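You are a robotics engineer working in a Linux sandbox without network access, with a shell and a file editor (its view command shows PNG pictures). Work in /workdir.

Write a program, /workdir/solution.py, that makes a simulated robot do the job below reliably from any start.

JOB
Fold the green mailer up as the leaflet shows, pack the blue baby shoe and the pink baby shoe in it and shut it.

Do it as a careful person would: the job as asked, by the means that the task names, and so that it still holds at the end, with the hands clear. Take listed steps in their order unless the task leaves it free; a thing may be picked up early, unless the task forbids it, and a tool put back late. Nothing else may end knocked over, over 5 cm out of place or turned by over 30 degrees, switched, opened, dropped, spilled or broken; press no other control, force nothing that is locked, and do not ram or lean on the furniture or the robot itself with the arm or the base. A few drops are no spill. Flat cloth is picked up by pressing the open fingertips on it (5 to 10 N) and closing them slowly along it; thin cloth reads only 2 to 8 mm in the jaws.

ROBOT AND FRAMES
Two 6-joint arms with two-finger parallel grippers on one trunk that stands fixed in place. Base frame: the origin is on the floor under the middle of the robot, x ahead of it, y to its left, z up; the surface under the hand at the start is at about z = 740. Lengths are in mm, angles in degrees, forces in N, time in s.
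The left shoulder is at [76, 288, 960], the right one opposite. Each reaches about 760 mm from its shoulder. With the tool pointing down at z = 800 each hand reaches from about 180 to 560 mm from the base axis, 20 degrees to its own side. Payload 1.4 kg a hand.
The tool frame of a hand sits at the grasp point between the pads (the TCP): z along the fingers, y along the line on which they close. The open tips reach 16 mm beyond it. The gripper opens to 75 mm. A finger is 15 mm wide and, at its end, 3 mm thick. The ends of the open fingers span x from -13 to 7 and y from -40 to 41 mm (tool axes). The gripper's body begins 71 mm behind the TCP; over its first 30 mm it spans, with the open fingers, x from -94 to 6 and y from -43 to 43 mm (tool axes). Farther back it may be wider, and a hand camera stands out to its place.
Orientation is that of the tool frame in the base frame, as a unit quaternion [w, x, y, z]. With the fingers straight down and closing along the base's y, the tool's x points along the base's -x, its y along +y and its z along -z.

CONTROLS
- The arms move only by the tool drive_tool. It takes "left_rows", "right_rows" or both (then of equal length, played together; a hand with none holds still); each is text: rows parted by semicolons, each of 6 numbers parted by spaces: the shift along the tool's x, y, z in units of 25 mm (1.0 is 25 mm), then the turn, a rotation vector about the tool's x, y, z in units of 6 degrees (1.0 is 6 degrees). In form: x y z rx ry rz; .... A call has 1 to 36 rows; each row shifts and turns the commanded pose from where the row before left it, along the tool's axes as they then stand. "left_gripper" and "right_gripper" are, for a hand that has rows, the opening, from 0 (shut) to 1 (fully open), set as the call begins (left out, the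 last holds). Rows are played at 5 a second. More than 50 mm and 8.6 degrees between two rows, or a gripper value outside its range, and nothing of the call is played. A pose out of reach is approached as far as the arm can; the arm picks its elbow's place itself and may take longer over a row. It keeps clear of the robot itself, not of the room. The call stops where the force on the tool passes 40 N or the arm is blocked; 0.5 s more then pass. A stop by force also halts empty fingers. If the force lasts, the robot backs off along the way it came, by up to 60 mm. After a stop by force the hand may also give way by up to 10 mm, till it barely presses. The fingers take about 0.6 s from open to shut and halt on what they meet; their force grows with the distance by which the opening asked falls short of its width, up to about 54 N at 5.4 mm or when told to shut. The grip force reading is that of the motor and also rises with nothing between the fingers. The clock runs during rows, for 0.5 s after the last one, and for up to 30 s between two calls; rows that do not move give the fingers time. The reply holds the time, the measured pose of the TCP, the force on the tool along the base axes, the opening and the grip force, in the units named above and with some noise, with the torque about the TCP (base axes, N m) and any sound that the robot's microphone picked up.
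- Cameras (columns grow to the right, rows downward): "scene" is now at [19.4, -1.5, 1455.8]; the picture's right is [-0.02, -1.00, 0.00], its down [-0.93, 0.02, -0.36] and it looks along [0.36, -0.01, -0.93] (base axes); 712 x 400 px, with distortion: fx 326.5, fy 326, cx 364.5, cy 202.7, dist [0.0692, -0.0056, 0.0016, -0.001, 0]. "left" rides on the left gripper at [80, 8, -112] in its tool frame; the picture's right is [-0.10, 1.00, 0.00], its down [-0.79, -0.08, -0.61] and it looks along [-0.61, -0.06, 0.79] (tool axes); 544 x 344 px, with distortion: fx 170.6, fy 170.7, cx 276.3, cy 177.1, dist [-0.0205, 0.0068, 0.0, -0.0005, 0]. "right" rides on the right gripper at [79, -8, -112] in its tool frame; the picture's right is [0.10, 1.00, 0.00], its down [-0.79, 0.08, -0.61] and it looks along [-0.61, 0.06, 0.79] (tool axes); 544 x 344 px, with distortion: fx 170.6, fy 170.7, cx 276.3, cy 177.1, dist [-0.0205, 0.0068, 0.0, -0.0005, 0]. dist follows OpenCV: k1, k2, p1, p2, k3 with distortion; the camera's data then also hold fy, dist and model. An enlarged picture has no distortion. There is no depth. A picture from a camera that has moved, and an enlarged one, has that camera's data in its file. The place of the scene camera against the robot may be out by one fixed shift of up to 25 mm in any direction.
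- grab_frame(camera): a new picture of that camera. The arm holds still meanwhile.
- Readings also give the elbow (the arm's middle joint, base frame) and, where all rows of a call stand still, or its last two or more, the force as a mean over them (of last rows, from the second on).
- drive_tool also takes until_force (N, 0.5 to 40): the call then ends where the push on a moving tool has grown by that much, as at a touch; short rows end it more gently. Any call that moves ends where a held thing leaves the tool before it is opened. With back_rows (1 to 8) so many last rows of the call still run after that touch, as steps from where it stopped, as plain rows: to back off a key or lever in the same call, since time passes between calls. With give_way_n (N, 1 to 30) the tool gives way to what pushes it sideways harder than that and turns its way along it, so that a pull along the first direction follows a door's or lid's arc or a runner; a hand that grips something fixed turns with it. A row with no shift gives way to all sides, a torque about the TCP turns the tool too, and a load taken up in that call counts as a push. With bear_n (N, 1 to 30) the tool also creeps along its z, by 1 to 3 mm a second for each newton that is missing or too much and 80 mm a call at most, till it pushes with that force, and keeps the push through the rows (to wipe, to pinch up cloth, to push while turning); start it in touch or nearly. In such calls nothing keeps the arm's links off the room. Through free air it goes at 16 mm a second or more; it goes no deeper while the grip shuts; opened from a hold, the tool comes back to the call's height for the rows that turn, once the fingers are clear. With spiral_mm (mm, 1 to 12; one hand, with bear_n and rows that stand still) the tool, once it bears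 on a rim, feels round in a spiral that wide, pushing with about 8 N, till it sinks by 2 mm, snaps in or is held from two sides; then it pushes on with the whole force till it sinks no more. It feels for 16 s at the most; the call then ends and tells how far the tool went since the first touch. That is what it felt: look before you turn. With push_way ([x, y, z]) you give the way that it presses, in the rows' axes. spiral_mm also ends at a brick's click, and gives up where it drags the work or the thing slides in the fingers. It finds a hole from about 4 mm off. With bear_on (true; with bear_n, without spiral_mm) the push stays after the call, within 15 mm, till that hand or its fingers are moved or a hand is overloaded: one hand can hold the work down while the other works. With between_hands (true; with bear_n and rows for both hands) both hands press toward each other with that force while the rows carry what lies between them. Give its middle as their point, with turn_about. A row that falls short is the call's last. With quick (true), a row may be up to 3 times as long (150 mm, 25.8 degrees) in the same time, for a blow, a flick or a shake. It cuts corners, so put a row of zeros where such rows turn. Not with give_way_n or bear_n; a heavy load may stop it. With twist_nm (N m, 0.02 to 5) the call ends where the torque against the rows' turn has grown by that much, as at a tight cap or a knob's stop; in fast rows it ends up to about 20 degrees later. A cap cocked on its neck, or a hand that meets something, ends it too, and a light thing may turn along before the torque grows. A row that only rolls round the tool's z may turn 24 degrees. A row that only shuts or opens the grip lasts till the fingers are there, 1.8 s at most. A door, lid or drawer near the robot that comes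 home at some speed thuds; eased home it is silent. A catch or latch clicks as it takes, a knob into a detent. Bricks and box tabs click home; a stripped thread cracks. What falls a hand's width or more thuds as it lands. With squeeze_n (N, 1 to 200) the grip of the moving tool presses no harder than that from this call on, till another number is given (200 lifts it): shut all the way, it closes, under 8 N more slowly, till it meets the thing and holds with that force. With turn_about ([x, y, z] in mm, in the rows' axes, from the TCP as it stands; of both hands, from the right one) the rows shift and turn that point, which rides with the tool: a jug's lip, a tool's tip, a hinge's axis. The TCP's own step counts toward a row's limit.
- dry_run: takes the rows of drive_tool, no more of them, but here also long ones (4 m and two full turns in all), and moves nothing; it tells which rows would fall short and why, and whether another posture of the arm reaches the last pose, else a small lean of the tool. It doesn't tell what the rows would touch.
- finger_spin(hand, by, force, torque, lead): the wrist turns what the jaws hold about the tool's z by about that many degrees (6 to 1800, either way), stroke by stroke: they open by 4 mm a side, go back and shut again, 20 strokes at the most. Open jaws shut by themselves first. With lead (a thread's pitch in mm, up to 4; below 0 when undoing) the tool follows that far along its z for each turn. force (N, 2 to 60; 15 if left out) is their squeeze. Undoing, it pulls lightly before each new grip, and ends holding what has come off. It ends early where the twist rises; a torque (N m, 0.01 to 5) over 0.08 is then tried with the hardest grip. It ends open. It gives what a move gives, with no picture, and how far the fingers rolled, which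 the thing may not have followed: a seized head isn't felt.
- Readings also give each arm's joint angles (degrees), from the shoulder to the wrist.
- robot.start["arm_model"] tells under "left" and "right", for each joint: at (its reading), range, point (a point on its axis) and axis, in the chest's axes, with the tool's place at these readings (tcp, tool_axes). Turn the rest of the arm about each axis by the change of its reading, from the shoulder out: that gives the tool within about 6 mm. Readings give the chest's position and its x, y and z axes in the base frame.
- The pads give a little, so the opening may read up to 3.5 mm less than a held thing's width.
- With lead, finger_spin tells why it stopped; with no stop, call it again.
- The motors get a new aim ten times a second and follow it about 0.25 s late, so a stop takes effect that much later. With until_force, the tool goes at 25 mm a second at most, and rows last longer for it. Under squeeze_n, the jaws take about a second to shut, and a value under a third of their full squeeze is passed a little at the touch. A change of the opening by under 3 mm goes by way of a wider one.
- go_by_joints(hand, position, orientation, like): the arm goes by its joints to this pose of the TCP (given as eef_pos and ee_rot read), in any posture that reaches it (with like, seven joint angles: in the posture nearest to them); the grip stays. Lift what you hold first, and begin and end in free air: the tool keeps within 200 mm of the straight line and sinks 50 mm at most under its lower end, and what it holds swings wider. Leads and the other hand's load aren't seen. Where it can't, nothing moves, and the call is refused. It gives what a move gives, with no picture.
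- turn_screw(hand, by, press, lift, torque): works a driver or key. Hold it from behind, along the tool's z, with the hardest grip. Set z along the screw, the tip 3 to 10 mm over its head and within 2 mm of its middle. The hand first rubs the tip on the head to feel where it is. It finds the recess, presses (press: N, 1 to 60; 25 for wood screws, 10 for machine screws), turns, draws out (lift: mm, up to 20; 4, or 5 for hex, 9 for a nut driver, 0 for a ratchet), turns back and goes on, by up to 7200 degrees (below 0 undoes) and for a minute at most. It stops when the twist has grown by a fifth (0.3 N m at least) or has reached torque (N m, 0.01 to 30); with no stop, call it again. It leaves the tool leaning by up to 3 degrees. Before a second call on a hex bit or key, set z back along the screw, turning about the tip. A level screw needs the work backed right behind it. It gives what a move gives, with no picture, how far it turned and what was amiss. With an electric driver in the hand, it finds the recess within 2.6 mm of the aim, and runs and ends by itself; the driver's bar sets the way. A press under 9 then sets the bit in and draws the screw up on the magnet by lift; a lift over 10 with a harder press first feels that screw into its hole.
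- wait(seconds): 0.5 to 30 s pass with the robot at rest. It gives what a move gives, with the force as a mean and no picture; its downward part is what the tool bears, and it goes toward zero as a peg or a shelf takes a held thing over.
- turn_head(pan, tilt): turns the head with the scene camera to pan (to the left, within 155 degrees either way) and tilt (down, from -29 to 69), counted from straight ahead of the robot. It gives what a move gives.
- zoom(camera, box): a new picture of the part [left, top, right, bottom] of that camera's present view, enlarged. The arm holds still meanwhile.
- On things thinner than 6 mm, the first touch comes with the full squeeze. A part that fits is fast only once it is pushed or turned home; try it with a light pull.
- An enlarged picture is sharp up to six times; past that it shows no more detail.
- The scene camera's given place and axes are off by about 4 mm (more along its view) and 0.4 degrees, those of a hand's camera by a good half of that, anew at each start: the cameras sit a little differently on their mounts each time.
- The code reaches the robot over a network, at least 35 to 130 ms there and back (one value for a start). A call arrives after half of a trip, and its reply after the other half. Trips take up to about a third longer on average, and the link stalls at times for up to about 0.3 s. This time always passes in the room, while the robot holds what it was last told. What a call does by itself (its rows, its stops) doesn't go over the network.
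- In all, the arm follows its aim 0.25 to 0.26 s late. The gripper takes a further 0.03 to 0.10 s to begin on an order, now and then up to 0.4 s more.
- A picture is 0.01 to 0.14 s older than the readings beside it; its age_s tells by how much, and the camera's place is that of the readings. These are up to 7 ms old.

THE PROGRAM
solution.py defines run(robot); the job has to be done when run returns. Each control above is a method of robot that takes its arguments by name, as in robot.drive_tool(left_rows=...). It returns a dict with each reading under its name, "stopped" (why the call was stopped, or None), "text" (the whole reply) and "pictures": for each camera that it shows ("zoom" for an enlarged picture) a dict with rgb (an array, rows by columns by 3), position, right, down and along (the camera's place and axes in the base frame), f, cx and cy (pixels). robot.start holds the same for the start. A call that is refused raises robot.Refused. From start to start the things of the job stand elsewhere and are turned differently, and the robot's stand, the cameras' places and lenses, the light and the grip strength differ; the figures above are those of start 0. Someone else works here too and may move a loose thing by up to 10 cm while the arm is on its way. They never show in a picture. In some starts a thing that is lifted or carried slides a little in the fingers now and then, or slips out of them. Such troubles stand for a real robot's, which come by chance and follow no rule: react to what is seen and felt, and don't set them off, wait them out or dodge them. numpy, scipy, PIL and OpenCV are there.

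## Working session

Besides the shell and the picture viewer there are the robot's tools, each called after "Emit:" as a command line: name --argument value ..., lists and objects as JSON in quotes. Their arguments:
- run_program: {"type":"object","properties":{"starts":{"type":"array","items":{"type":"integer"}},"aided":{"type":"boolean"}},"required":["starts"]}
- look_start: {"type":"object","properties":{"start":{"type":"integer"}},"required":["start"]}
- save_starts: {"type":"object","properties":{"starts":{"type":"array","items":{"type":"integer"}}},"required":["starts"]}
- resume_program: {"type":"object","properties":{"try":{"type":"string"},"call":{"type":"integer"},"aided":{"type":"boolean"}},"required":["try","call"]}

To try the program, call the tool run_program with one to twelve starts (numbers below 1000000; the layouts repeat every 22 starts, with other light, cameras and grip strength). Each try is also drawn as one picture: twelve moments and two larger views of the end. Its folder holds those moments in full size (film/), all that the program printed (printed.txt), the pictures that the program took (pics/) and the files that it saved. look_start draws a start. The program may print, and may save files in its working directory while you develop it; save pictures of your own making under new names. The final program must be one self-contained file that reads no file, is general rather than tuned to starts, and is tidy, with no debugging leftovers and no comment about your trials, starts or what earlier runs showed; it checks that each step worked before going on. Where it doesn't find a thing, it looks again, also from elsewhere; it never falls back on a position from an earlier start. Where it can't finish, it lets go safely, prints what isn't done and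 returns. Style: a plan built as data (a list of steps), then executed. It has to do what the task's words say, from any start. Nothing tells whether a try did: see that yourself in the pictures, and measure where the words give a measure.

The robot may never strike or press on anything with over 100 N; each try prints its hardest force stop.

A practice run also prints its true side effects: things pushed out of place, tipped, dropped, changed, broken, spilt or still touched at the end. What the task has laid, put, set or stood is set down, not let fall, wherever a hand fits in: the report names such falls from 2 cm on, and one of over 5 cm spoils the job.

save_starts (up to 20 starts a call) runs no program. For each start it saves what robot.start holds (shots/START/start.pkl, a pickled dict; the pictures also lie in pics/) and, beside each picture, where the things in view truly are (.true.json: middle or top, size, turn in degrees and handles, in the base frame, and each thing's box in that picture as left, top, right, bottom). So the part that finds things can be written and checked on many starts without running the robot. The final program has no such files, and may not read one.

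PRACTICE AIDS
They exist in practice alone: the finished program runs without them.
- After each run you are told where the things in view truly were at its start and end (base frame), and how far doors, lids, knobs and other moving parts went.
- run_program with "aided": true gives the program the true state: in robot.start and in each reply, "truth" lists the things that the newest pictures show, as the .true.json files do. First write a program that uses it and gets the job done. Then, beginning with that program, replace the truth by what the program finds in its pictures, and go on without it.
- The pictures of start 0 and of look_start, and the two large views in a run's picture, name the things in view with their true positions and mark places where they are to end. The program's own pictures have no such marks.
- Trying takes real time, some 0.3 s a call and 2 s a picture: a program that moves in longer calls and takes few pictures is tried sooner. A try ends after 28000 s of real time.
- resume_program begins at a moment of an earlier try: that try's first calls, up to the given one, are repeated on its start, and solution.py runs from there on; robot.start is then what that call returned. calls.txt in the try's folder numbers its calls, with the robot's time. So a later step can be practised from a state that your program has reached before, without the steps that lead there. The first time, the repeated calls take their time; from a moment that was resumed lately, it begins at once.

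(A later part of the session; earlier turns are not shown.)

```bash
cd /workdir; ls dev; wc -l dev/p?.py; cat dev/x.py
```

```text
build.py
d0.py
d1.py
e.py
e_box.py
e_cal.py
e_lid.py
e_walls.py
fake.py
geo.py
last.sh
ld.py
lg.sh
lib0.py
lib1.py
lib2.py
lib3.py
mk.sh
mont.py
p0.py
p1.py
p1_old.py
p2.py
p2_old.py
p3.py
p3_old.py
p4.py
p5.py
p5_old.py
p6.py
p7.py
pic.py
res.py
s1.py
sub.py
t1.py
t10.py
t11.py
t12.py
t13.py
t14.py
t15.py
t16.py
t17.py
t18.py
t19.py
t2.py
t20.py
t21.py
t3.py
t4.py
t5.py
t6.py
t7.py
t8.py
t9.py
util.py
x.py
   82 dev/p0.py
  138 dev/p1.py
  272 dev/p2.py
  186 dev/p3.py
   75 dev/p4.py
  197 dev/p5.py
  597 dev/p6.py
  114 dev/p7.py
 1661 total
ATTEMPTS=1
NEW=((5, 0, 5), (-2, 4, 5), (-2, 5, 4), (-2, 7, 14), (-2, 8, 15), (-2, 8, 15))
OLD=((-2,3.3,4),(-2,5.5,15),(-2,8,15),(-2,11,15),(-2,11,15),(-2,11,15))
HARD=((5, 0, 5), (-2, 4, 5), (-2, 5, 4), (-2, 8, 14), (-2, 11, 15), (-2, 12, 15), (-2, 12, 15))
def trial(job,arm,lean,seq,tops,u=60):
    hands=job.hands; out=-V; length=72.3; edge=vec(u,-136,0); axes=tool(lean,90,0); name=seq; seq=globals()[seq]
    arm.work_with(finger(axes,60,out))
    hands.travel(arm, Way(edge + 14 * out + 30 * Z, axes), opening=60)
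    edge = edge + hands.touch(arm, edge + 9 * out) * Z
    crease = edge - length * out
    hands.move(arm, edge + 9 * out + 2 * Z, edge + 6 * out + Z, pace=3)
    down=0
    for gap,push,want in seq:
        down += 0.8 * (want - arm.force[2])
        hands.move(arm, Way(edge +gap* out, None, -push * out - down * Z), pace=3, rest=1)
    def s(): return ' %s%s'%(hands.where(arm)[1:],hands.felt(arm)[1:])
    t=s(); a0=0
    for top in tops:
        hands.move(arm,*[Way(crease + (length - 2) * ray(out, a), None, -push* ray(out, a)) for a in steps(a0,top,5)], pace=8); a0=top
        t+=' |%d'%top+s()
        if np.linalg.norm(hands.where(arm)-crease)<55: t+=' SLIP'; break
    else:
        hands.wait(1.5); t+=' |w'+s()+(' SLIP' if np.linalg.norm(hands.where(arm)-crease)<55 else ' HELD')
    log(lean,name,t)
    hands.move(arm, vec(u,-150,22+max(0,top-10)*1.3))
def prepare(job):
    def exp(job,arm):
        for k,v in enumerate([(10,'NEW',[10]),(10,'OLD',[10]),(10,'HARD',[10]),(14,'NEW',[10]),(14,'HARD',[10]),(18,'HARD',[10]),(7,'HARD',[10]),(14,'HARD',[10,14,18,22,30])]):
            if k==0: job.hands.travel(arm,Way(vec(60,-160,90),tool(7,90,0)),opening=60)
            trial(job,arm,*v)
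            if k%4==3:
                job.withdraw(arm); job.look({'front':(0,20)}); log(state(job)); job.hands.travel(arm,Way(vec(60,-160,90),tool(7,90,0)),opening=60)
    PLAN[7]=[Step('exp','left',(exp,),(Job.pin,ON_BASE_REAR),{'front':50}, {'front':(0,20)})]
```

```bash
cd /workdir/dev; cat p6.py
```

```text
# ---------------------------------------------------------------- the work
# Paths are given as for the right hand; the left hand does them mirrored.

def ray(out, deg):
    return cos(deg) * out + sin(deg) * Z


def leaning(outward, toward_robot):
    """Tool axes of a hand that leans to its own side and toward the robot, its jaws closing along u."""
    return turn(V, outward) @ turn(U, toward_robot) @ tool(0, 180, -90)


def forking(toward_robot):
    """Tool axes of a hand that leans toward the robot, its jaws closing in the plane in which the lid swings."""
    return turn(U, toward_robot) @ turn(V, 21) @ tool(0, 90, 0)


def finger(axes, opening, side):
    """The tip of the open finger that stands on a given side."""
    return SHUT_TIP + (opening / 2 + 1) * np.sign(axes[:, 1] @ side) * V


def astride(angle, opening=FULL_OPENING):
    """The pose in which the inner of the open fingers holds a side's inner part at an angle over its upright wall."""
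    axes = leaning(np.interp(angle, (180, 207), (16, 0)), 38)
    pushing = vec(85, 22, 74) + np.interp(angle, (100, 180, 230), (53, 58, 55)) * ray(U, angle)
    pushing += np.interp(angle, (180, 230), (4, 2)) * ray(U, angle - 90)
    return Way(pushing + opening / 2 * axes[:, 1] * np.sign(axes[0, 1]), axes)


def on_panel(panel, u, v, off, folds):
    """The point that lies `off` before the inner face of a panel at its point u, v."""
    rot, shift = Mailer(0, 0, 0, folds).placements[panel]
    return rot @ vec(u, v, CARD / 2 + off) + shift - TABLE_Z * Z


BESIDE = Way(vec(230, -20, 125), tool(35, 180, -90))
BLANK_VIEWS = [Way(vec(*at), axes) for at, axes in (
    ((120, 0, 150), tool(0, 0, -90)), ((150, -20, 130), tool(35, 180, -90)), ((140, -30, 130), tool(58, 165, -100)),
    ((50, 70, 150), tool(22, 110, -90)), ((90, -10, 140), leaning(10, 33)), ((60, 0, 170), tool(15, 150, -150)),
    ((120, -80, 170), tool(6, -90, -50)), ((120, 0, 150), tool(10, 90, 0)), ((90, -10, 180), forking(40)))]

Pin = namedtuple("Pin", "at axes newtons brace above")
ON_FAR_SIDE = Pin((-110, 0, 0), tool(40, 180, -90), 24, (-2, 0, 0), 60)
ON_LID = Pin((0, 185, 0), tool(38, 125, -80), 24, (-2, 0, 0), 90)
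ON_BASE_REAR = Pin((-45, 50, 0), tool(45, 190, -60), 24, (0, -4, 0), 70)
ON_BASE = Pin((50, -20, 0), tool(38, 160, -20), 20, (0, 0, 0), 60)
ON_NEAR_SIDE = Pin((148, 0, 0), tool(32, 180, -90), 26, (0, 0, 0), 60)
IN_BOX = Pin((14, -12, 0), leaning(15, 22), 18, (0, 0, 0), 115)

Flap = namedtuple("Flap", "edge out length axes top")
INNER_EDGE = Flap(vec(236.8, 0, 0), U, 73, tool(9, 180, -90), 60)
WING_EDGE = Flap(vec(139.5, 203, 0), U, 62.5, turn(V, 7) @ turn(Z, -8) @ tool(26, 90, -90), 55)
FRONT_EDGE = Flap(vec(60, -136, 0), -V, 72.3, tool(10, 90, 0), 70)

SHOE_GRIP_HEIGHT = 18
SLOTS = [Way(vec(0, 27, CARD), turn(U, 10) @ tool(0, 0, 0)), Way(vec(0, -24, CARD), turn(U, -6) @ tool(0, 0, 0))]


class Job:
    """What the robot knows, and the things that it can do."""

    def __init__(self, robot):
        self.robot = robot
        self.hands, self.eyes = Hands(robot), Eyes(robot)
        self.holds = {}  # how each hand holds the mailer, if it does
        self.shoes, self.packed = {}, {}
        self.mailer = self.room = self.route = None

    def look(self, doubts=None):
        self.mailer = self.hands.frame = measure(self.eyes.mailer_view(self.mailer), self.mailer, doubts or {})

    # ------------------------------------------------------------ coming and going

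    def park(self, *arms):
        aims = {}
        for arm in arms or self.hands.both:
            if arm in self.holds:
                self.withdraw(arm)
            arm.work_with(SHUT_TIP)
            arm.bias = np.zeros(3)
            rest = Way(vec(270, -440 * arm.side, TABLE_Z + 210), tool(0, 0, 180))
            rise = max(TABLE_Z + 160 - arm.aim.at[2], 0) * (Z + 0.5 * (rest.at - arm.aim.at) * [1, 1, 0] / 250)
            aims[arm] = [arm.aim, Way(arm.aim.at + rise, arm.aim.axes), rest]
        self.hands.follow(aims, pace=40)

    def let_go(self, arm):
        """Lets go, and returns the point above the walls that the hand can draw out to."""
        hands = self.hands
        self.holds.pop(arm, None)
        if arm.aim.force.any():
            hands.move(arm, hands.aimed(arm) + 2 * Z)
        arm.work_with(SHUT_TIP)
        at = hands.aimed(arm)
        back = Z if arm.squeezing else hands.own(arm, arm.aim.at - arm.aim.axes[:, 2]) - at
        if arm.squeezing:
            hands.grip(arm, min(arm.opening + 22, FULL_OPENING))
        return at + np.clip((115 - at[2]) / max(back[2], 0.1), 0, 180) * back

    def withdraw(self, arm):
        """Takes a hand to wait beside the mailer."""
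        out = self.let_go(arm)
        if np.linalg.norm(out - BESIDE.at) > 15:
            self.hands.travel(arm, out, BESIDE)

    def take_hold(self, arm, hold):
        if self.holds.get(arm) is not hold:
            self.withdraw(arm)
            self.holds[arm] = hold
            hold[0](self, arm, *hold[1:])
            self.look()

    def clear_hands(self):
        """Sets down what a hand carries, lets go of the mailer and parks both arms."""
        for arm in sorted(self.hands.both, key=self.holds.__contains__):
            with suppress(Failed):
                if arm.load and arm.opening > 20:
                    at = self.hands.aimed(arm)
                    self.hands.move(arm, vec(*at[:2], 115), vec(max(at[0], 200), at[1], 115))
                    self.set_down(arm, TABLE_Z)
            arm.load = None
            with suppress(Failed):
                self.hands.travel(arm, self.let_go(arm))
            with suppress(Failed):
                self.park(arm)

    def recover(self, doubts):
        self.clear_hands()
        with suppress(Failed):
            if doubts or self.mailer and any(self.mailer.folds.values()):
                self.look(doubts)
            else:
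                self.mailer = self.eyes.find_blank()

    def pin(self, arm, pin):
        """Pins the card to the table with the shut fingertips, braced against a push that is to come."""
        at = vec(*pin.at)
        self.hands.travel(arm, Way(at + pin.above * Z, pin.axes), at + 16 * Z, opening=0)
        self.hands.press({arm: at + CARD * Z}, pin.newtons, vec(*pin.brace))

    def clamp(self, arm):
        """Takes the finished side wall between the fingers."""
        hands, at = self.hands, vec(84.6, -12, 47)
        hands.travel(arm, Way(vec(170, -10, 115), leaning(0, 45)), at + 50 * Z, opening=34)
        hands.settle(arm, within=1.5, tries=2)
        hands.move(arm, at, pace=15, rest=1)
        hands.settle(arm, within=1.5, tries=2)
        hands.grip(arm, 0, 7, newtons=15)
        hands.move(arm, Way(at, None, -8 * Z), rest=1)

    def back_up(self, arm):
        """Lays the shut fingers behind the back wall, so that the box cannot slide away from the robot."""
        def behind(gap, u=-12):
            return on_panel("back", u, 88, -8.3 - gap, self.mailer.folds)

        axes = turn(Z, 3) @ turn(U, self.mailer.folds["back"] - 90) @ tool(62, 180, -90)
        self.hands.travel(arm, vec(180, 50, 115), Way(behind(25, 110) + 30 * Z, axes), behind(15), opening=0)
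        self.hands.settle(arm, within=1.5, tries=2)
        self.hands.move(arm, behind(0), pace=5, rest=1)

    # ------------------------------------------------------------ getting ready

    def survey(self, _):
        self.robot.turn_head(pan=0, tilt=60)
        self.park()
        self.mailer = self.eyes.find_blank()

    def calibrate(self, arm):
        """Learns where the hand truly is from how its camera sees the blank."""
        blank, self.hands.frame = self.mailer, Mailer(*HOME, -90)
        sightings, errors = [], arm.errors
        for view in BLANK_VIEWS:
            self.hands.travel(arm, view, opening=FULL_OPENING, pace=40, rest=2)
            shot = self.eyes.hand_shot(arm)
            edges = blank_edges(from_hand(arm, shot, arm.angles, errors), blank)
            if len(edges.at) > 100:
                more = sightings + [Sighting(shot, arm.angles, edges)]
                better, misfits = arm_errors(arm, more, blank)
                if max(misfits) < 3.5:
                    sightings, errors = more, better
        self.park(arm)
        self.mailer = self.eyes.find_blank()
        if len(sightings) < 5 or np.linalg.norm(self.mailer.origin - blank.origin) > 4:
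            raise Failed(f"the {arm.name} camera's pictures of the blank do not agree")
        arm.allow_for(errors)

    def plan_room(self, _):
        """Chooses a place for the mailer, near enough for the left hand to get at the wing, and a route there."""
        picture, self.hands.frame = self.eyes.overview(), Mailer(*HOME, -90)
        self.shoes = self.eyes.find_shoes(picture)
        for colour in {"blue", "pink"} - set(self.shoes):
            self.seek_shoe(colour)
        self.room = Room(picture, self.mailer, self.shoes.values())
        home = HOME + np.mean([arm.offset(vec(320, -100 * arm.side, TABLE_Z))[:2] for arm in self.hands.both], 0)
        wing = self.hands.to_base(self.hands.left, Way(WING_EDGE.edge + vec(-55, 15, 62), WING_EDGE.axes), None)
        while home[0] > 355 and self.hands.left.margin(wing.at + vec(*home - HOME, 0), wing.axes) < 15:
            home[0] -= 4
        self.route = self.room.route(self.mailer, self.room.work_place(home), self.shoes.values())

    def clear_way(self, _):
        """Sets aside each shoe that is in the way or too far off to be taken straight from above."""
        needed = self.room.needed(self.route)
        for colour, shoe in list(self.shoes.items()):
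            arm = self.nearer_arm(shoe)
            if needed[self.room.cells(shoe_axis(shoe))].min() < 28 or self.grasp(arm, shoe, leans=(0,)) is None:
                shoe = self.pick_up(arm, colour)
                others = [other for other in self.shoes.values() if other is not shoe]
                spot = self.room.free_spot(needed, shoe, others, arm.true_chain.points[0])
                self.set_aside(arm, shoe, spot)

    def slide_blank(self, _):
        """Slides the blank along its route, stroke by stroke, under the fingertips of both hands."""
        for goal, within in zip(self.route[1:], (25, 25, 9)):
            for _ in range(10):
                way = goal - pose_of(self.mailer)
                way[2] = wrap(way[2])
                if np.linalg.norm(way * (1.2, 0.6, 3.5)) < within:
                    break
                way /= np.ceil(np.abs(way / (130, 130, 36)).max())
                creep = 0.1 + 9 / np.linalg.norm(way * (1, 1, 3.5))
                self.stroke(pose_of(self.mailer) + way * (1 + creep))
            else:
                raise Failed("the blank does not follow the fingers")
        self.hands.frame = self.mailer

    def stroke(self, goal):
        hands, start = self.hands, pose_of(self.mailer)
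        blanks = [blank_at(pose) for pose in np.linspace(start, goal, 3 + int(abs(goal - start)[2] / 12))]
        grid = np.mgrid[-230:231:10, -130:321:10, 0:1].reshape(3, -1).T
        grid = grid[(panel_at(grid) >= 0) & (cdist(grid, RIMS.at[RIMS.crease < 0]).min(1) > 32)]
        tracks = np.array([blank.origin + grid @ blank.axes.T + CARD * Z for blank in blanks])
        hands.frame, paths = Mailer(*HOME, -90), {}
        for arm in hands.both:
            reach = np.linalg.norm((tracks - arm.true_chain.points[0])[..., :2], axis=2)
            awkward = np.max([reach - 420, 200 - reach, max(290, self.room.front + 25) - tracks[..., 0]], (0, 1)).clip(0)
            best = ((arm.side * tracks[..., 1]).max(0) + 5 * awkward).argmin()
            paths[arm] = [hands.own(arm, at) for at in tracks[:, best]]
        hands.move_together({arm: [Way(path[0] + vec(20, 0, 100), turn(U, 4) @ tool(4, 180, -90)), path[0] + 14 * Z]
                             for arm, path in paths.items()}, dict.fromkeys(paths, 0))
        hands.press({arm: path[0] for arm, path in paths.items()}, 10)
        hands.move_together({arm: [Way(vec(*at[:2], hands.aimed(arm)[2]), None, arm.aim.force * Z + 5 * unit(at - before))
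                                   for at, before in zip(path, [2 * path[0] - path[1]] + path)]
                             for arm, path in paths.items()}, pace=11)
        hands.move_together({arm: [path[-1] + 5 * Z, path[-1] + vec(20, 0, 100), BESIDE] for arm, path in paths.items()})
        self.mailer = blanks[-1]
        self.look()

    # ------------------------------------------------------------ folding the box

    def pry(self, arm, flap):
        """Works a fingertip under the edge of a flat flap and lifts it so far that its crease keeps it ajar."""
        hands, (edge, out, length, axes, top) = self.hands, flap
        arm.work_with(finger(axes, 60, out))
        hands.travel(arm, Way(edge + 30 * out + 90 * Z, axes), edge + 12 * out + 30 * Z, opening=60)
        edge = edge + hands.touch(arm, edge + 9 * out) * Z
        hands.move(arm, edge + 9 * out + 2 * Z, edge + 6 * out + Z, pace=3)
        down = 0
        for gap, push, bearing in ((5, 0, 5), (-2, 4, 5), (-2, 5, 4), (-2, 7, 14), (-2, 8, 15), (-2, 8, 15)):
            down += 0.8 * (bearing - arm.force[2])
            hands.move(arm, Way(edge + gap * out, None, -push * out - down * Z), pace=3, rest=1)
        crease = edge - length * out
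        hands.move(arm, *[Way(crease + (length - 2) * ray(out, a), None, -min(8 + a / 5, 10) * ray(out, a))
                          for a in steps(0, top, 5)], pace=8)
        hands.move(arm, crease + (length + 3) * ray(out, top), crease + (length + 25) * ray(out, top))

    def lift_back(self, arm):
        """Slips one finger under the wing and swings the lid and the back wall up."""
        def swing(angle):
            return Way(vec(114 - min(0.3 * angle, 6), 63.7, 0) + 146 * ray(V, angle), turn(-axes[:, 2], angle / 2) @ axes)

        hands, axes = self.hands, tool(62, 152, -118)
        arm.work_with(finger(axes, FULL_OPENING, -Z))
        hands.travel(arm, Way(vec(170, 150, 120), axes), opening=FULL_OPENING)
        hands.move(arm, vec(155, 210, 25), pace=15, rest=2)
        floor = hands.touch(arm, vec(152, 210, 2)) + 1
        hands.move(arm, vec(152, 210, floor), vec(114, 210, floor), pace=8, rest=1)
        hands.move(arm, *map(swing, steps(2, 95, 6)), pace=15, rest=1)
        hands.move(arm, *map(swing, steps(95, 45, 6)), swing(45).at - 70 * axes[:, 2], pace=15)

    def bend(self, arm, swing, first, top, last, pace):
        """Bends a crease far past square and dwells there, since card springs back by two fifths."""
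        self.hands.move(arm, *map(swing, steps(first, top, 7)), pace=pace, rest=1)
        self.hands.wait(10)
        self.hands.move(arm, *map(swing, steps(top, last, 7)), pace=pace)

    def fold_back(self, arm):
        def swing(angle):
            def ramp(angles, values):
                return np.interp(angle, angles, values)
            at = vec(ramp((80, 110), (100, 55)), 63.7, 0) + ramp((110, 145), (146, 90)) * ray(V, angle) + 7 * ray(V, angle - 90)
< truncated lines 293-324 >
...vel(arm, *[Way(start.at + back * outward, start.axes) for back in (80, 40)], opening=0)
        self.hands.move(arm, *map(swing, steps(first, 108, 10)), pace=12, rest=8)
        self.hands.move(arm, *map(swing, steps(108, 45, 12)), vec(185, 40 * way, 70), pace=12)

    def fold_ears(self, arm):
        """Pushes both ears of one side far into the box with the two open fingers."""
        hands = self.hands
        hands.travel(arm, Way(vec(175, 3, 80), turn(U, 11) @ tool(18, 180, 0)), vec(145, 3, 45), opening=70)
        hands.move(arm, *[Way(vec(u, 3, 45), None, -2 * U) for u in (85, 50)], pace=12, rest=1)
        hands.wait(10)
        for u, opening in ((58, 54), (72, 38)):
            hands.move(arm, vec(u, 3, 45), opening=opening, pace=6)
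        hands.move(arm, vec(115, 3, 45), vec(170, 0, 90), pace=10)

    def right_back(self, arm):
        def swing(angle):
            return vec(98, 63.7, 1.3) + 146 * ray(V, angle) + 14 * ray(V, angle - 90)

        first = min(self.mailer.folds["back"] - 10, 70)
        self.hands.travel(arm, vec(200, 0, 150), Way(swing(first) + 75 * U, tool(68, 160, -110)), opening=0)
        self.hands.move(arm, *map(swing, steps(first, 95, 6)), pace=15, rest=2)
        self.hands.move(arm, swing(80), swing(80) + 80 * U, vec(200, 0, 150), pace=20)

    def right_front(self, arm):
        def swing(angle):
            return vec(30, -63.7, 1.3) + 58 * ray(-V, angle) + 6 * ray(-V, angle - 90)

        first = min(self.mailer.folds["front"] - 10, 70)
        self.hands.travel(arm, vec(180, 0, 160), Way(vec(130, -130, 130), tool(10, 90, 0)), swing(first) + vec(0, -15, 50),
                          swing(first) - 15 * V, opening=0)
        self.hands.move(arm, *map(swing, steps(first, 95, 6)), pace=8, rest=2)
        self.hands.move(arm, swing(70), swing(70) + 60 * Z, vec(180, -60, 130), pace=20)

    def lay_wing(self, arm):
        """Pushes the wing back in line with the lid, out of the way of the side that is to rise."""
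        def swing(angle):
            return on_panel("right wing", 120, 200, 6, {**self.mailer.folds, "right wing": angle})

        first = self.mailer.folds[f"{arm.name} wing"] + 25
        self.hands.travel(arm, Way(vec(170, -20, 140), leaning(25, 38)), vec(swing(first)[0], -5, 140), swing(first), opening=0)
        self.hands.move(arm, *map(swing, steps(first, -8, 10)), pace=10, rest=2)
        self.hands.move(arm, swing(20), vec(170, 0, 140))

    def raise_side(self, arm):
        """Raises a side and swings its inner part over the ears, opening the jaws around it."""
        def rise(angle):
            low = max(0, 1 - angle / 60)
            at = vec(87.6, 22, 1.3 - 11 * low) + (134 + 12 * low) * ray(U, angle) + 4 * ray(U, angle - 90)
            return Way(at, leaning(25 - angle / 9, 38), -2 * low * ray(U, angle))

        hands = self.hands
        hands.travel(arm, Way(vec(260, 22, 90), leaning(25, 38)), vec(255, 22, 25), opening=0)
        floor = hands.touch(arm, vec(252, 22, 0)) + 2
        hands.move(arm, vec(252, 22, floor), vec(232, 22, floor), *map(rise, steps(8, 85, 7)), astride(100, 0), pace=12, rest=1)
        for angle, opening in ((120, 36), (145, 75)):
            hands.move(arm, astride(angle, opening), opening=opening, pace=8)
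        hands.move(arm, *map(astride, steps(150, 180, 10)), pace=8, rest=1)

    def gather_side(self, arm):
        """Takes a side that has sprung half open between the jaws again."""
        over = astride(180)
        self.hands.travel(arm, Way(over.at + vec(70, 0, 55), over.axes), opening=FULL_OPENING)
        self.hands.move(arm, *[over.at + vec(u, 0, z) for u, z in ((52, 25), (45, 0), (20, 0), (0, 0))], pace=8, rest=1)

    def roll_side(self, arm):
        """Rolls the inner part of a side down between the jaws and presses it home."""
        hands, helper, folds = self.hands, self.hands.other(arm), self.mailer.folds
        hold = self.holds[helper]
        (self.gather_side if folds[f"{arm.name} top"] + folds[f"{arm.name} inner"] > 75 else self.raise_side)(arm)
        if hold[0] is Job.pin:
            self.withdraw(helper)
        hands.move(arm, *map(astride, steps(180, 205, 10)), pace=8, rest=1)
        for angle, opening in ((207, 60), (222, 45), (240, 38)):
            hands.grip(arm, opening, 3)
            hands.move(arm, astride(angle, opening), pace=4, rest=1)
        if not any(self.seat(arm, squeeze) for squeeze in (5, 9, 18)):
            self.take_hold(helper, hold)
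            hands.grip(arm, FULL_OPENING)
            hands.move(arm, *map(astride, (205, 180)), astride(180).at + vec(45, 0, 50), pace=10)
            self.mailer = self.mailer.changed(folds={f"{arm.name} top": 45})
            raise Failed(f"the {arm.name} inner wall does not click home")
        parts = "outer", "top", "inner", "front ear", "back ear"
        self.mailer = self.mailer.changed(folds={f"{arm.name} {part}": 90 for part in parts})

    def seat(self, arm, squeeze):
        """Pinches the double wall and presses on its ridge with the gripper's body; tells whether the tabs clicked."""
        hands = self.hands
        hands.grip(arm, 0, 6)
        hands.grip(arm, 0, 4, squeeze)
        if arm.opening > 11:
            return False
        at, height, hands.heard = hands.where(arm), 22, ""
        while "click" not in hands.heard and np.linalg.norm(arm.force) < 35 and height > -12:
            height -= 4 if arm.force[2] < 12 else 2
            hands.move(arm, vec(*at[:2], height), pace=4, rest=1)
        hands.move(arm, vec(*at[:2], 16), pace=4)
        return "click" in hands.heard

    # ------------------------------------------------------------ the shoes

    def nearer_arm(self, shoe):
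        return self.hands.left if shoe.at[1] > self.mailer.y else self.hands.right

    def seek_shoe(self, colour):
        """Looks for a shoe with the scene camera, then with each hand's camera over its half of the table."""
        self.park()
        shoe = self.eyes.find_shoes(self.eyes.overview()).get(colour)
        for arm, y in product(self.hands.both, (400, 250)):
            if shoe is None:
                self.hands.follow({arm: [arm.aim, Way(vec(330, -y * arm.side, TABLE_Z + 230), tool(0, 0, 180))]}, rest=2)
                shoe = self.shoe_under(arm, colour)
                self.park(arm)
        if shoe is None:
            raise Failed(f"the {colour} shoe is not in view")
        self.shoes[colour] = shoe

    def shoe_under(self, arm, colour, *guesses):
        picture = self.eyes.hand_view(arm)
        found = (fit_shoe(picture, spot) for spot in (*guesses, *shoe_spots(picture)))
        return next((shoe for shoe in found if shoe and shoe.colour == colour), None)

    def grasp(self, arm, shoe, leans=(0, 10, 18, 26)):
        """The tool axes for a grip across a shoe, as upright as the arm's reach allows."""
        outward = unit((shoe.at - arm.true_chain.points[0]) * [1, 1, 0])
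        for lean in leans:
            options = [turn(np.cross(outward, Z), lean) @ grip_axes(-Z, way * turn(Z, shoe.heading) @ U) for way in (1, -1)]
            margins = [min(arm.margin(shoe.at + 12 * outward + height * Z, axes) for height in (10, 110)) for axes in options]
            if max(margins) > 5:
                return options[np.argmax(margins)]
        return None

    def pick_up(self, arm, colour):
        hands, shoe = self.hands, self.shoes[colour]
        self.park(arm)
        for _ in range(4):
            axes = self.grasp(arm, shoe)
            if axes is None:
                raise Failed(f"the {colour} shoe is out of reach")
            hands.follow({arm: [arm.aim, Way(shoe.at + 110 * Z, axes)]}, {arm: FULL_OPENING}, rest=2)
            guess, shoe = shoe, self.shoe_under(arm, colour, shoe.at)
            if shoe is None:
                self.seek_shoe(colour)
                raise Failed(f"the {colour} shoe was not where it had been")
            self.shoes[colour] = shoe
            if np.linalg.norm(shoe.at - guess.at) < 12 and abs(sin(shoe.heading - guess.heading)) < 0.12:
                break
        for height, pace in ((70, 20), (SHOE_GRIP_HEIGHT, 8)):
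            hands.follow({arm: [arm.aim, Way(shoe.at + height * Z, axes)]}, pace=pace, rest=1)
            if arm.force[2] > 12:
                raise Failed(f"the fingers came down on the {colour} shoe")
            hands.settle(arm, within=1.5, tries=2)
        hands.grip(arm, 0, 8, newtons=20)
        if arm.opening < 20:
            raise Failed(f"the fingers shut beside the {colour} shoe")
        arm.load = colour
        hands.follow({arm: [arm.aim, arm.aim._replace(at=arm.aim.at + 15 * Z)]}, pace=8)
        return shoe

    def set_down(self, arm, floor):
        """Lowers the shoe until the floor bears it, and opens the jaws a little."""
        hands = self.hands
        for height in (6, 1, -2, -5):
            hands.follow({arm: [arm.aim, Way(vec(*arm.aim.at[:2], floor + SHOE_GRIP_HEIGHT + height), arm.aim.axes)]},
                         pace=6, rest=1)
            if arm.force[2] > 4:
                break
        arm.load = None
        hands.grip(arm, min(arm.opening + 9, FULL_OPENING))
        hands.follow({arm: [arm.aim, Way(arm.aim.at - 95 * arm.aim.axes[:, 2], arm.aim.axes)]}, pace=12)

    def set_aside(self, arm, shoe, spot):
        swings = [wrap(heading - shoe.heading) for heading in (0, 180)]
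        at = vec(*spot[:2], arm.aim.at[2])
        swing = max(swings, key=lambda swing: min(arm.margin(at, turn(Z, swing) @ arm.aim.axes), 20) - abs(swing) / 10)
        self.hands.follow({arm: [arm.aim, Way(at, turn(Z, swing) @ arm.aim.axes)]}, pace=15)
        self.set_down(arm, TABLE_Z)
        self.shoes[shoe.colour] = shoe._replace(at=spot, heading=shoe.heading + swing)
        self.park(arm)

    def pack(self, _, colour):
        hands, slot = self.hands, SLOTS[len(self.packed)]
        self.seek_shoe(colour)
        arm = self.nearer_arm(self.shoes[colour])
        self.pick_up(arm, colour)
        low, high = (SHOE_GRIP_HEIGHT + height for height in (15, 88))
        near = vec(175, slot.at[1], low)
        hands.travel(arm, Way((hands.aimed(arm) + near) / 2, tool(0, 0, -70)), Way(near, tool(0, 0, 0)), pace=15)
        hands.move(arm, Way(near + (high - low) * Z, slot.axes), slot.at - high * slot.axes[:, 2], pace=15, rest=1)
        hands.settle(arm, within=1.5, tries=2)
        hands.move(arm, slot.at - (SHOE_GRIP_HEIGHT + 14) * slot.axes[:, 2], pace=8, rest=1)
        self.set_down(arm, TABLE_Z + CARD)
        hands.move(arm, vec(200, -10, 130))
        self.look()
        picture = self.eyes.mailer_view(self.mailer)
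        along = self.mailer.origin + (slot.at + 40 * Z + np.outer(np.arange(-30, 31, 5), U)) @ self.mailer.axes.T
        if is_shoe(picture.sample(picture.tint, picture.project(along))).mean() < 0.4:
            raise Failed(f"the {colour} shoe does not show in the box")
        self.packed[colour] = slot

    # ------------------------------------------------------------ the lid

    def fold_wing(self, arm):
        def swing(angle, push=3.5):
            def point(off):
                return on_panel("right wing", 113, 174, off, {**self.mailer.folds, "right wing": angle})
            at = point(-5 - 8 * np.clip(1 - angle / 50, 0, 1))
            return Way(at, tool(65, 165, -15), push * np.clip(angle / 15, 0, 1) * (point(1) - point(0)))

        hands, start = self.hands, swing(-15)
        hands.travel(arm, Way(vec(195, 30, 125), start.axes), start.at + vec(60, 8, 15), start, opening=0)
        hands.move(arm, *map(swing, steps(-15, 160, 10)), pace=10, rest=1)
        hands.wait(10)
        hands.move(arm, *[swing(angle, 0) for angle in steps(160, 75, 10)], pace=8)
        hands.move(arm, vec(150, 10, 125), vec(190, -20, 130))

    def fold_tuck(self, arm):
        """Takes the tuck between the fingers and rolls it forward; it has to stay springy to hold the lid."""
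        def roll(angle, lean, depth=12):
            at = on_panel("tuck", 15, 259 + depth, 0, {**self.mailer.folds, "tuck": angle})
            return Way(at, forking(lean), 1.5 * min(1, angle / 30) * V)

        hands, start = self.hands, roll(0, 25, 30)
        hands.travel(arm, Way(vec(150, -20, 230), start.axes), start.at - 65 * start.axes[:, 2], opening=60)
        hands.settle(arm, within=2, tries=2)
        hands.move(arm, start, pace=12)
        hands.move(arm, roll(10, 30, 14), opening=26, pace=8)
        hands.grip(arm, 14)
        hands.move(arm, *[roll(angle, angle + 10) for angle in steps(20, 76, 8)], roll(91, 86), pace=8, rest=1)
        hands.grip(arm, 5)
        hands.wait(10)
        hands.grip(arm, FULL_OPENING)
        away = roll(60, 65, 25)
        hands.move(arm, Way(away.at, away.axes), away.at + 70 * ray(-V, 35), vec(150, -50, 250))
        self.withdraw(hands.other(arm))

    def shut_lid(self, arm):
        """Forks the corner of lid and tuck, swings it down, steers the tuck behind the front wall and presses the lid."""
        def point(panel, v, off, lid, tuck=0):
            back = self.mailer.folds["back"]
            return on_panel(panel, 0, v, off, {"back": back, "lid": lid + 90 - back, "tuck": tuck})

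        def toward_hinge(lid):
            return 3 * (point("lid", 0, 0, lid) - point("lid", 1, 0, lid))

        def on_tuck(lid, tuck, lean, off=-2, push=1):
            return Way(point("tuck", 301, off, lid, tuck), forking(lean), push * toward_hinge(lid))

        def on_corner(lid, tuck):
            lean = lid + tuck / 2 - 90
            return Way(point("lid", 259, 0, lid) + 30 * ray(V, lean - 90), forking(lean), toward_hinge(lid))

        def move(path, backing, pace=5):
            hands.move_together({arm: path, helper: [Way(hands.aimed(helper), None, -backing * V)]}, pace=pace, rest=1)

        hands, helper, folds = self.hands, self.hands.other(arm), self.mailer.folds
        lid, tuck = folds["back"] + folds["lid"] - 90, folds["tuck"]
        arm.work_with(finger(forking(30), 48, -V))
        hands.travel(arm, Way(vec(120, -40, 270), forking(35)), on_tuck(lid, tuck, 35, -25, 0), opening=48)
        hands.settle(arm, within=2, tries=2)
        move([on_tuck(lid, tuck, 35, push=0), on_tuck(lid + 3, tuck + 15, 35), on_tuck(lid + 8, 90, 35)], 0)
        move([on_tuck(20, 93, 27), on_tuck(32, 95, 19), on_tuck(45, 100, 9)], 2)
        arm.work_with(SHUT_TIP)
        move([on_corner(45, 104)], 2)
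        hands.grip(arm, 43, 4)
        for lid, tuck in ((53, 116), (60, 116), (66, 112)):
            move([on_corner(lid, tuck)], 3)
        hands.grip(arm, 60, 4)
        arm.work_with(finger(forking(30), 60, V))
        for lid, lean in ((72, 14), (82, -2), (93, -12)):
            move([Way(point("lid", 217, -3, lid), forking(lean), -4 * Z)], 1, pace=4)
        hands.wait(10)
        hands.move(helper, hands.aimed(helper) + 20 * V)
        hands.move(arm, hands.aimed(arm) + 10 * Z, hands.aimed(arm) + 60 * Z, pace=10)
        self.mailer = self.mailer.changed(folds={"tuck": 90})
```

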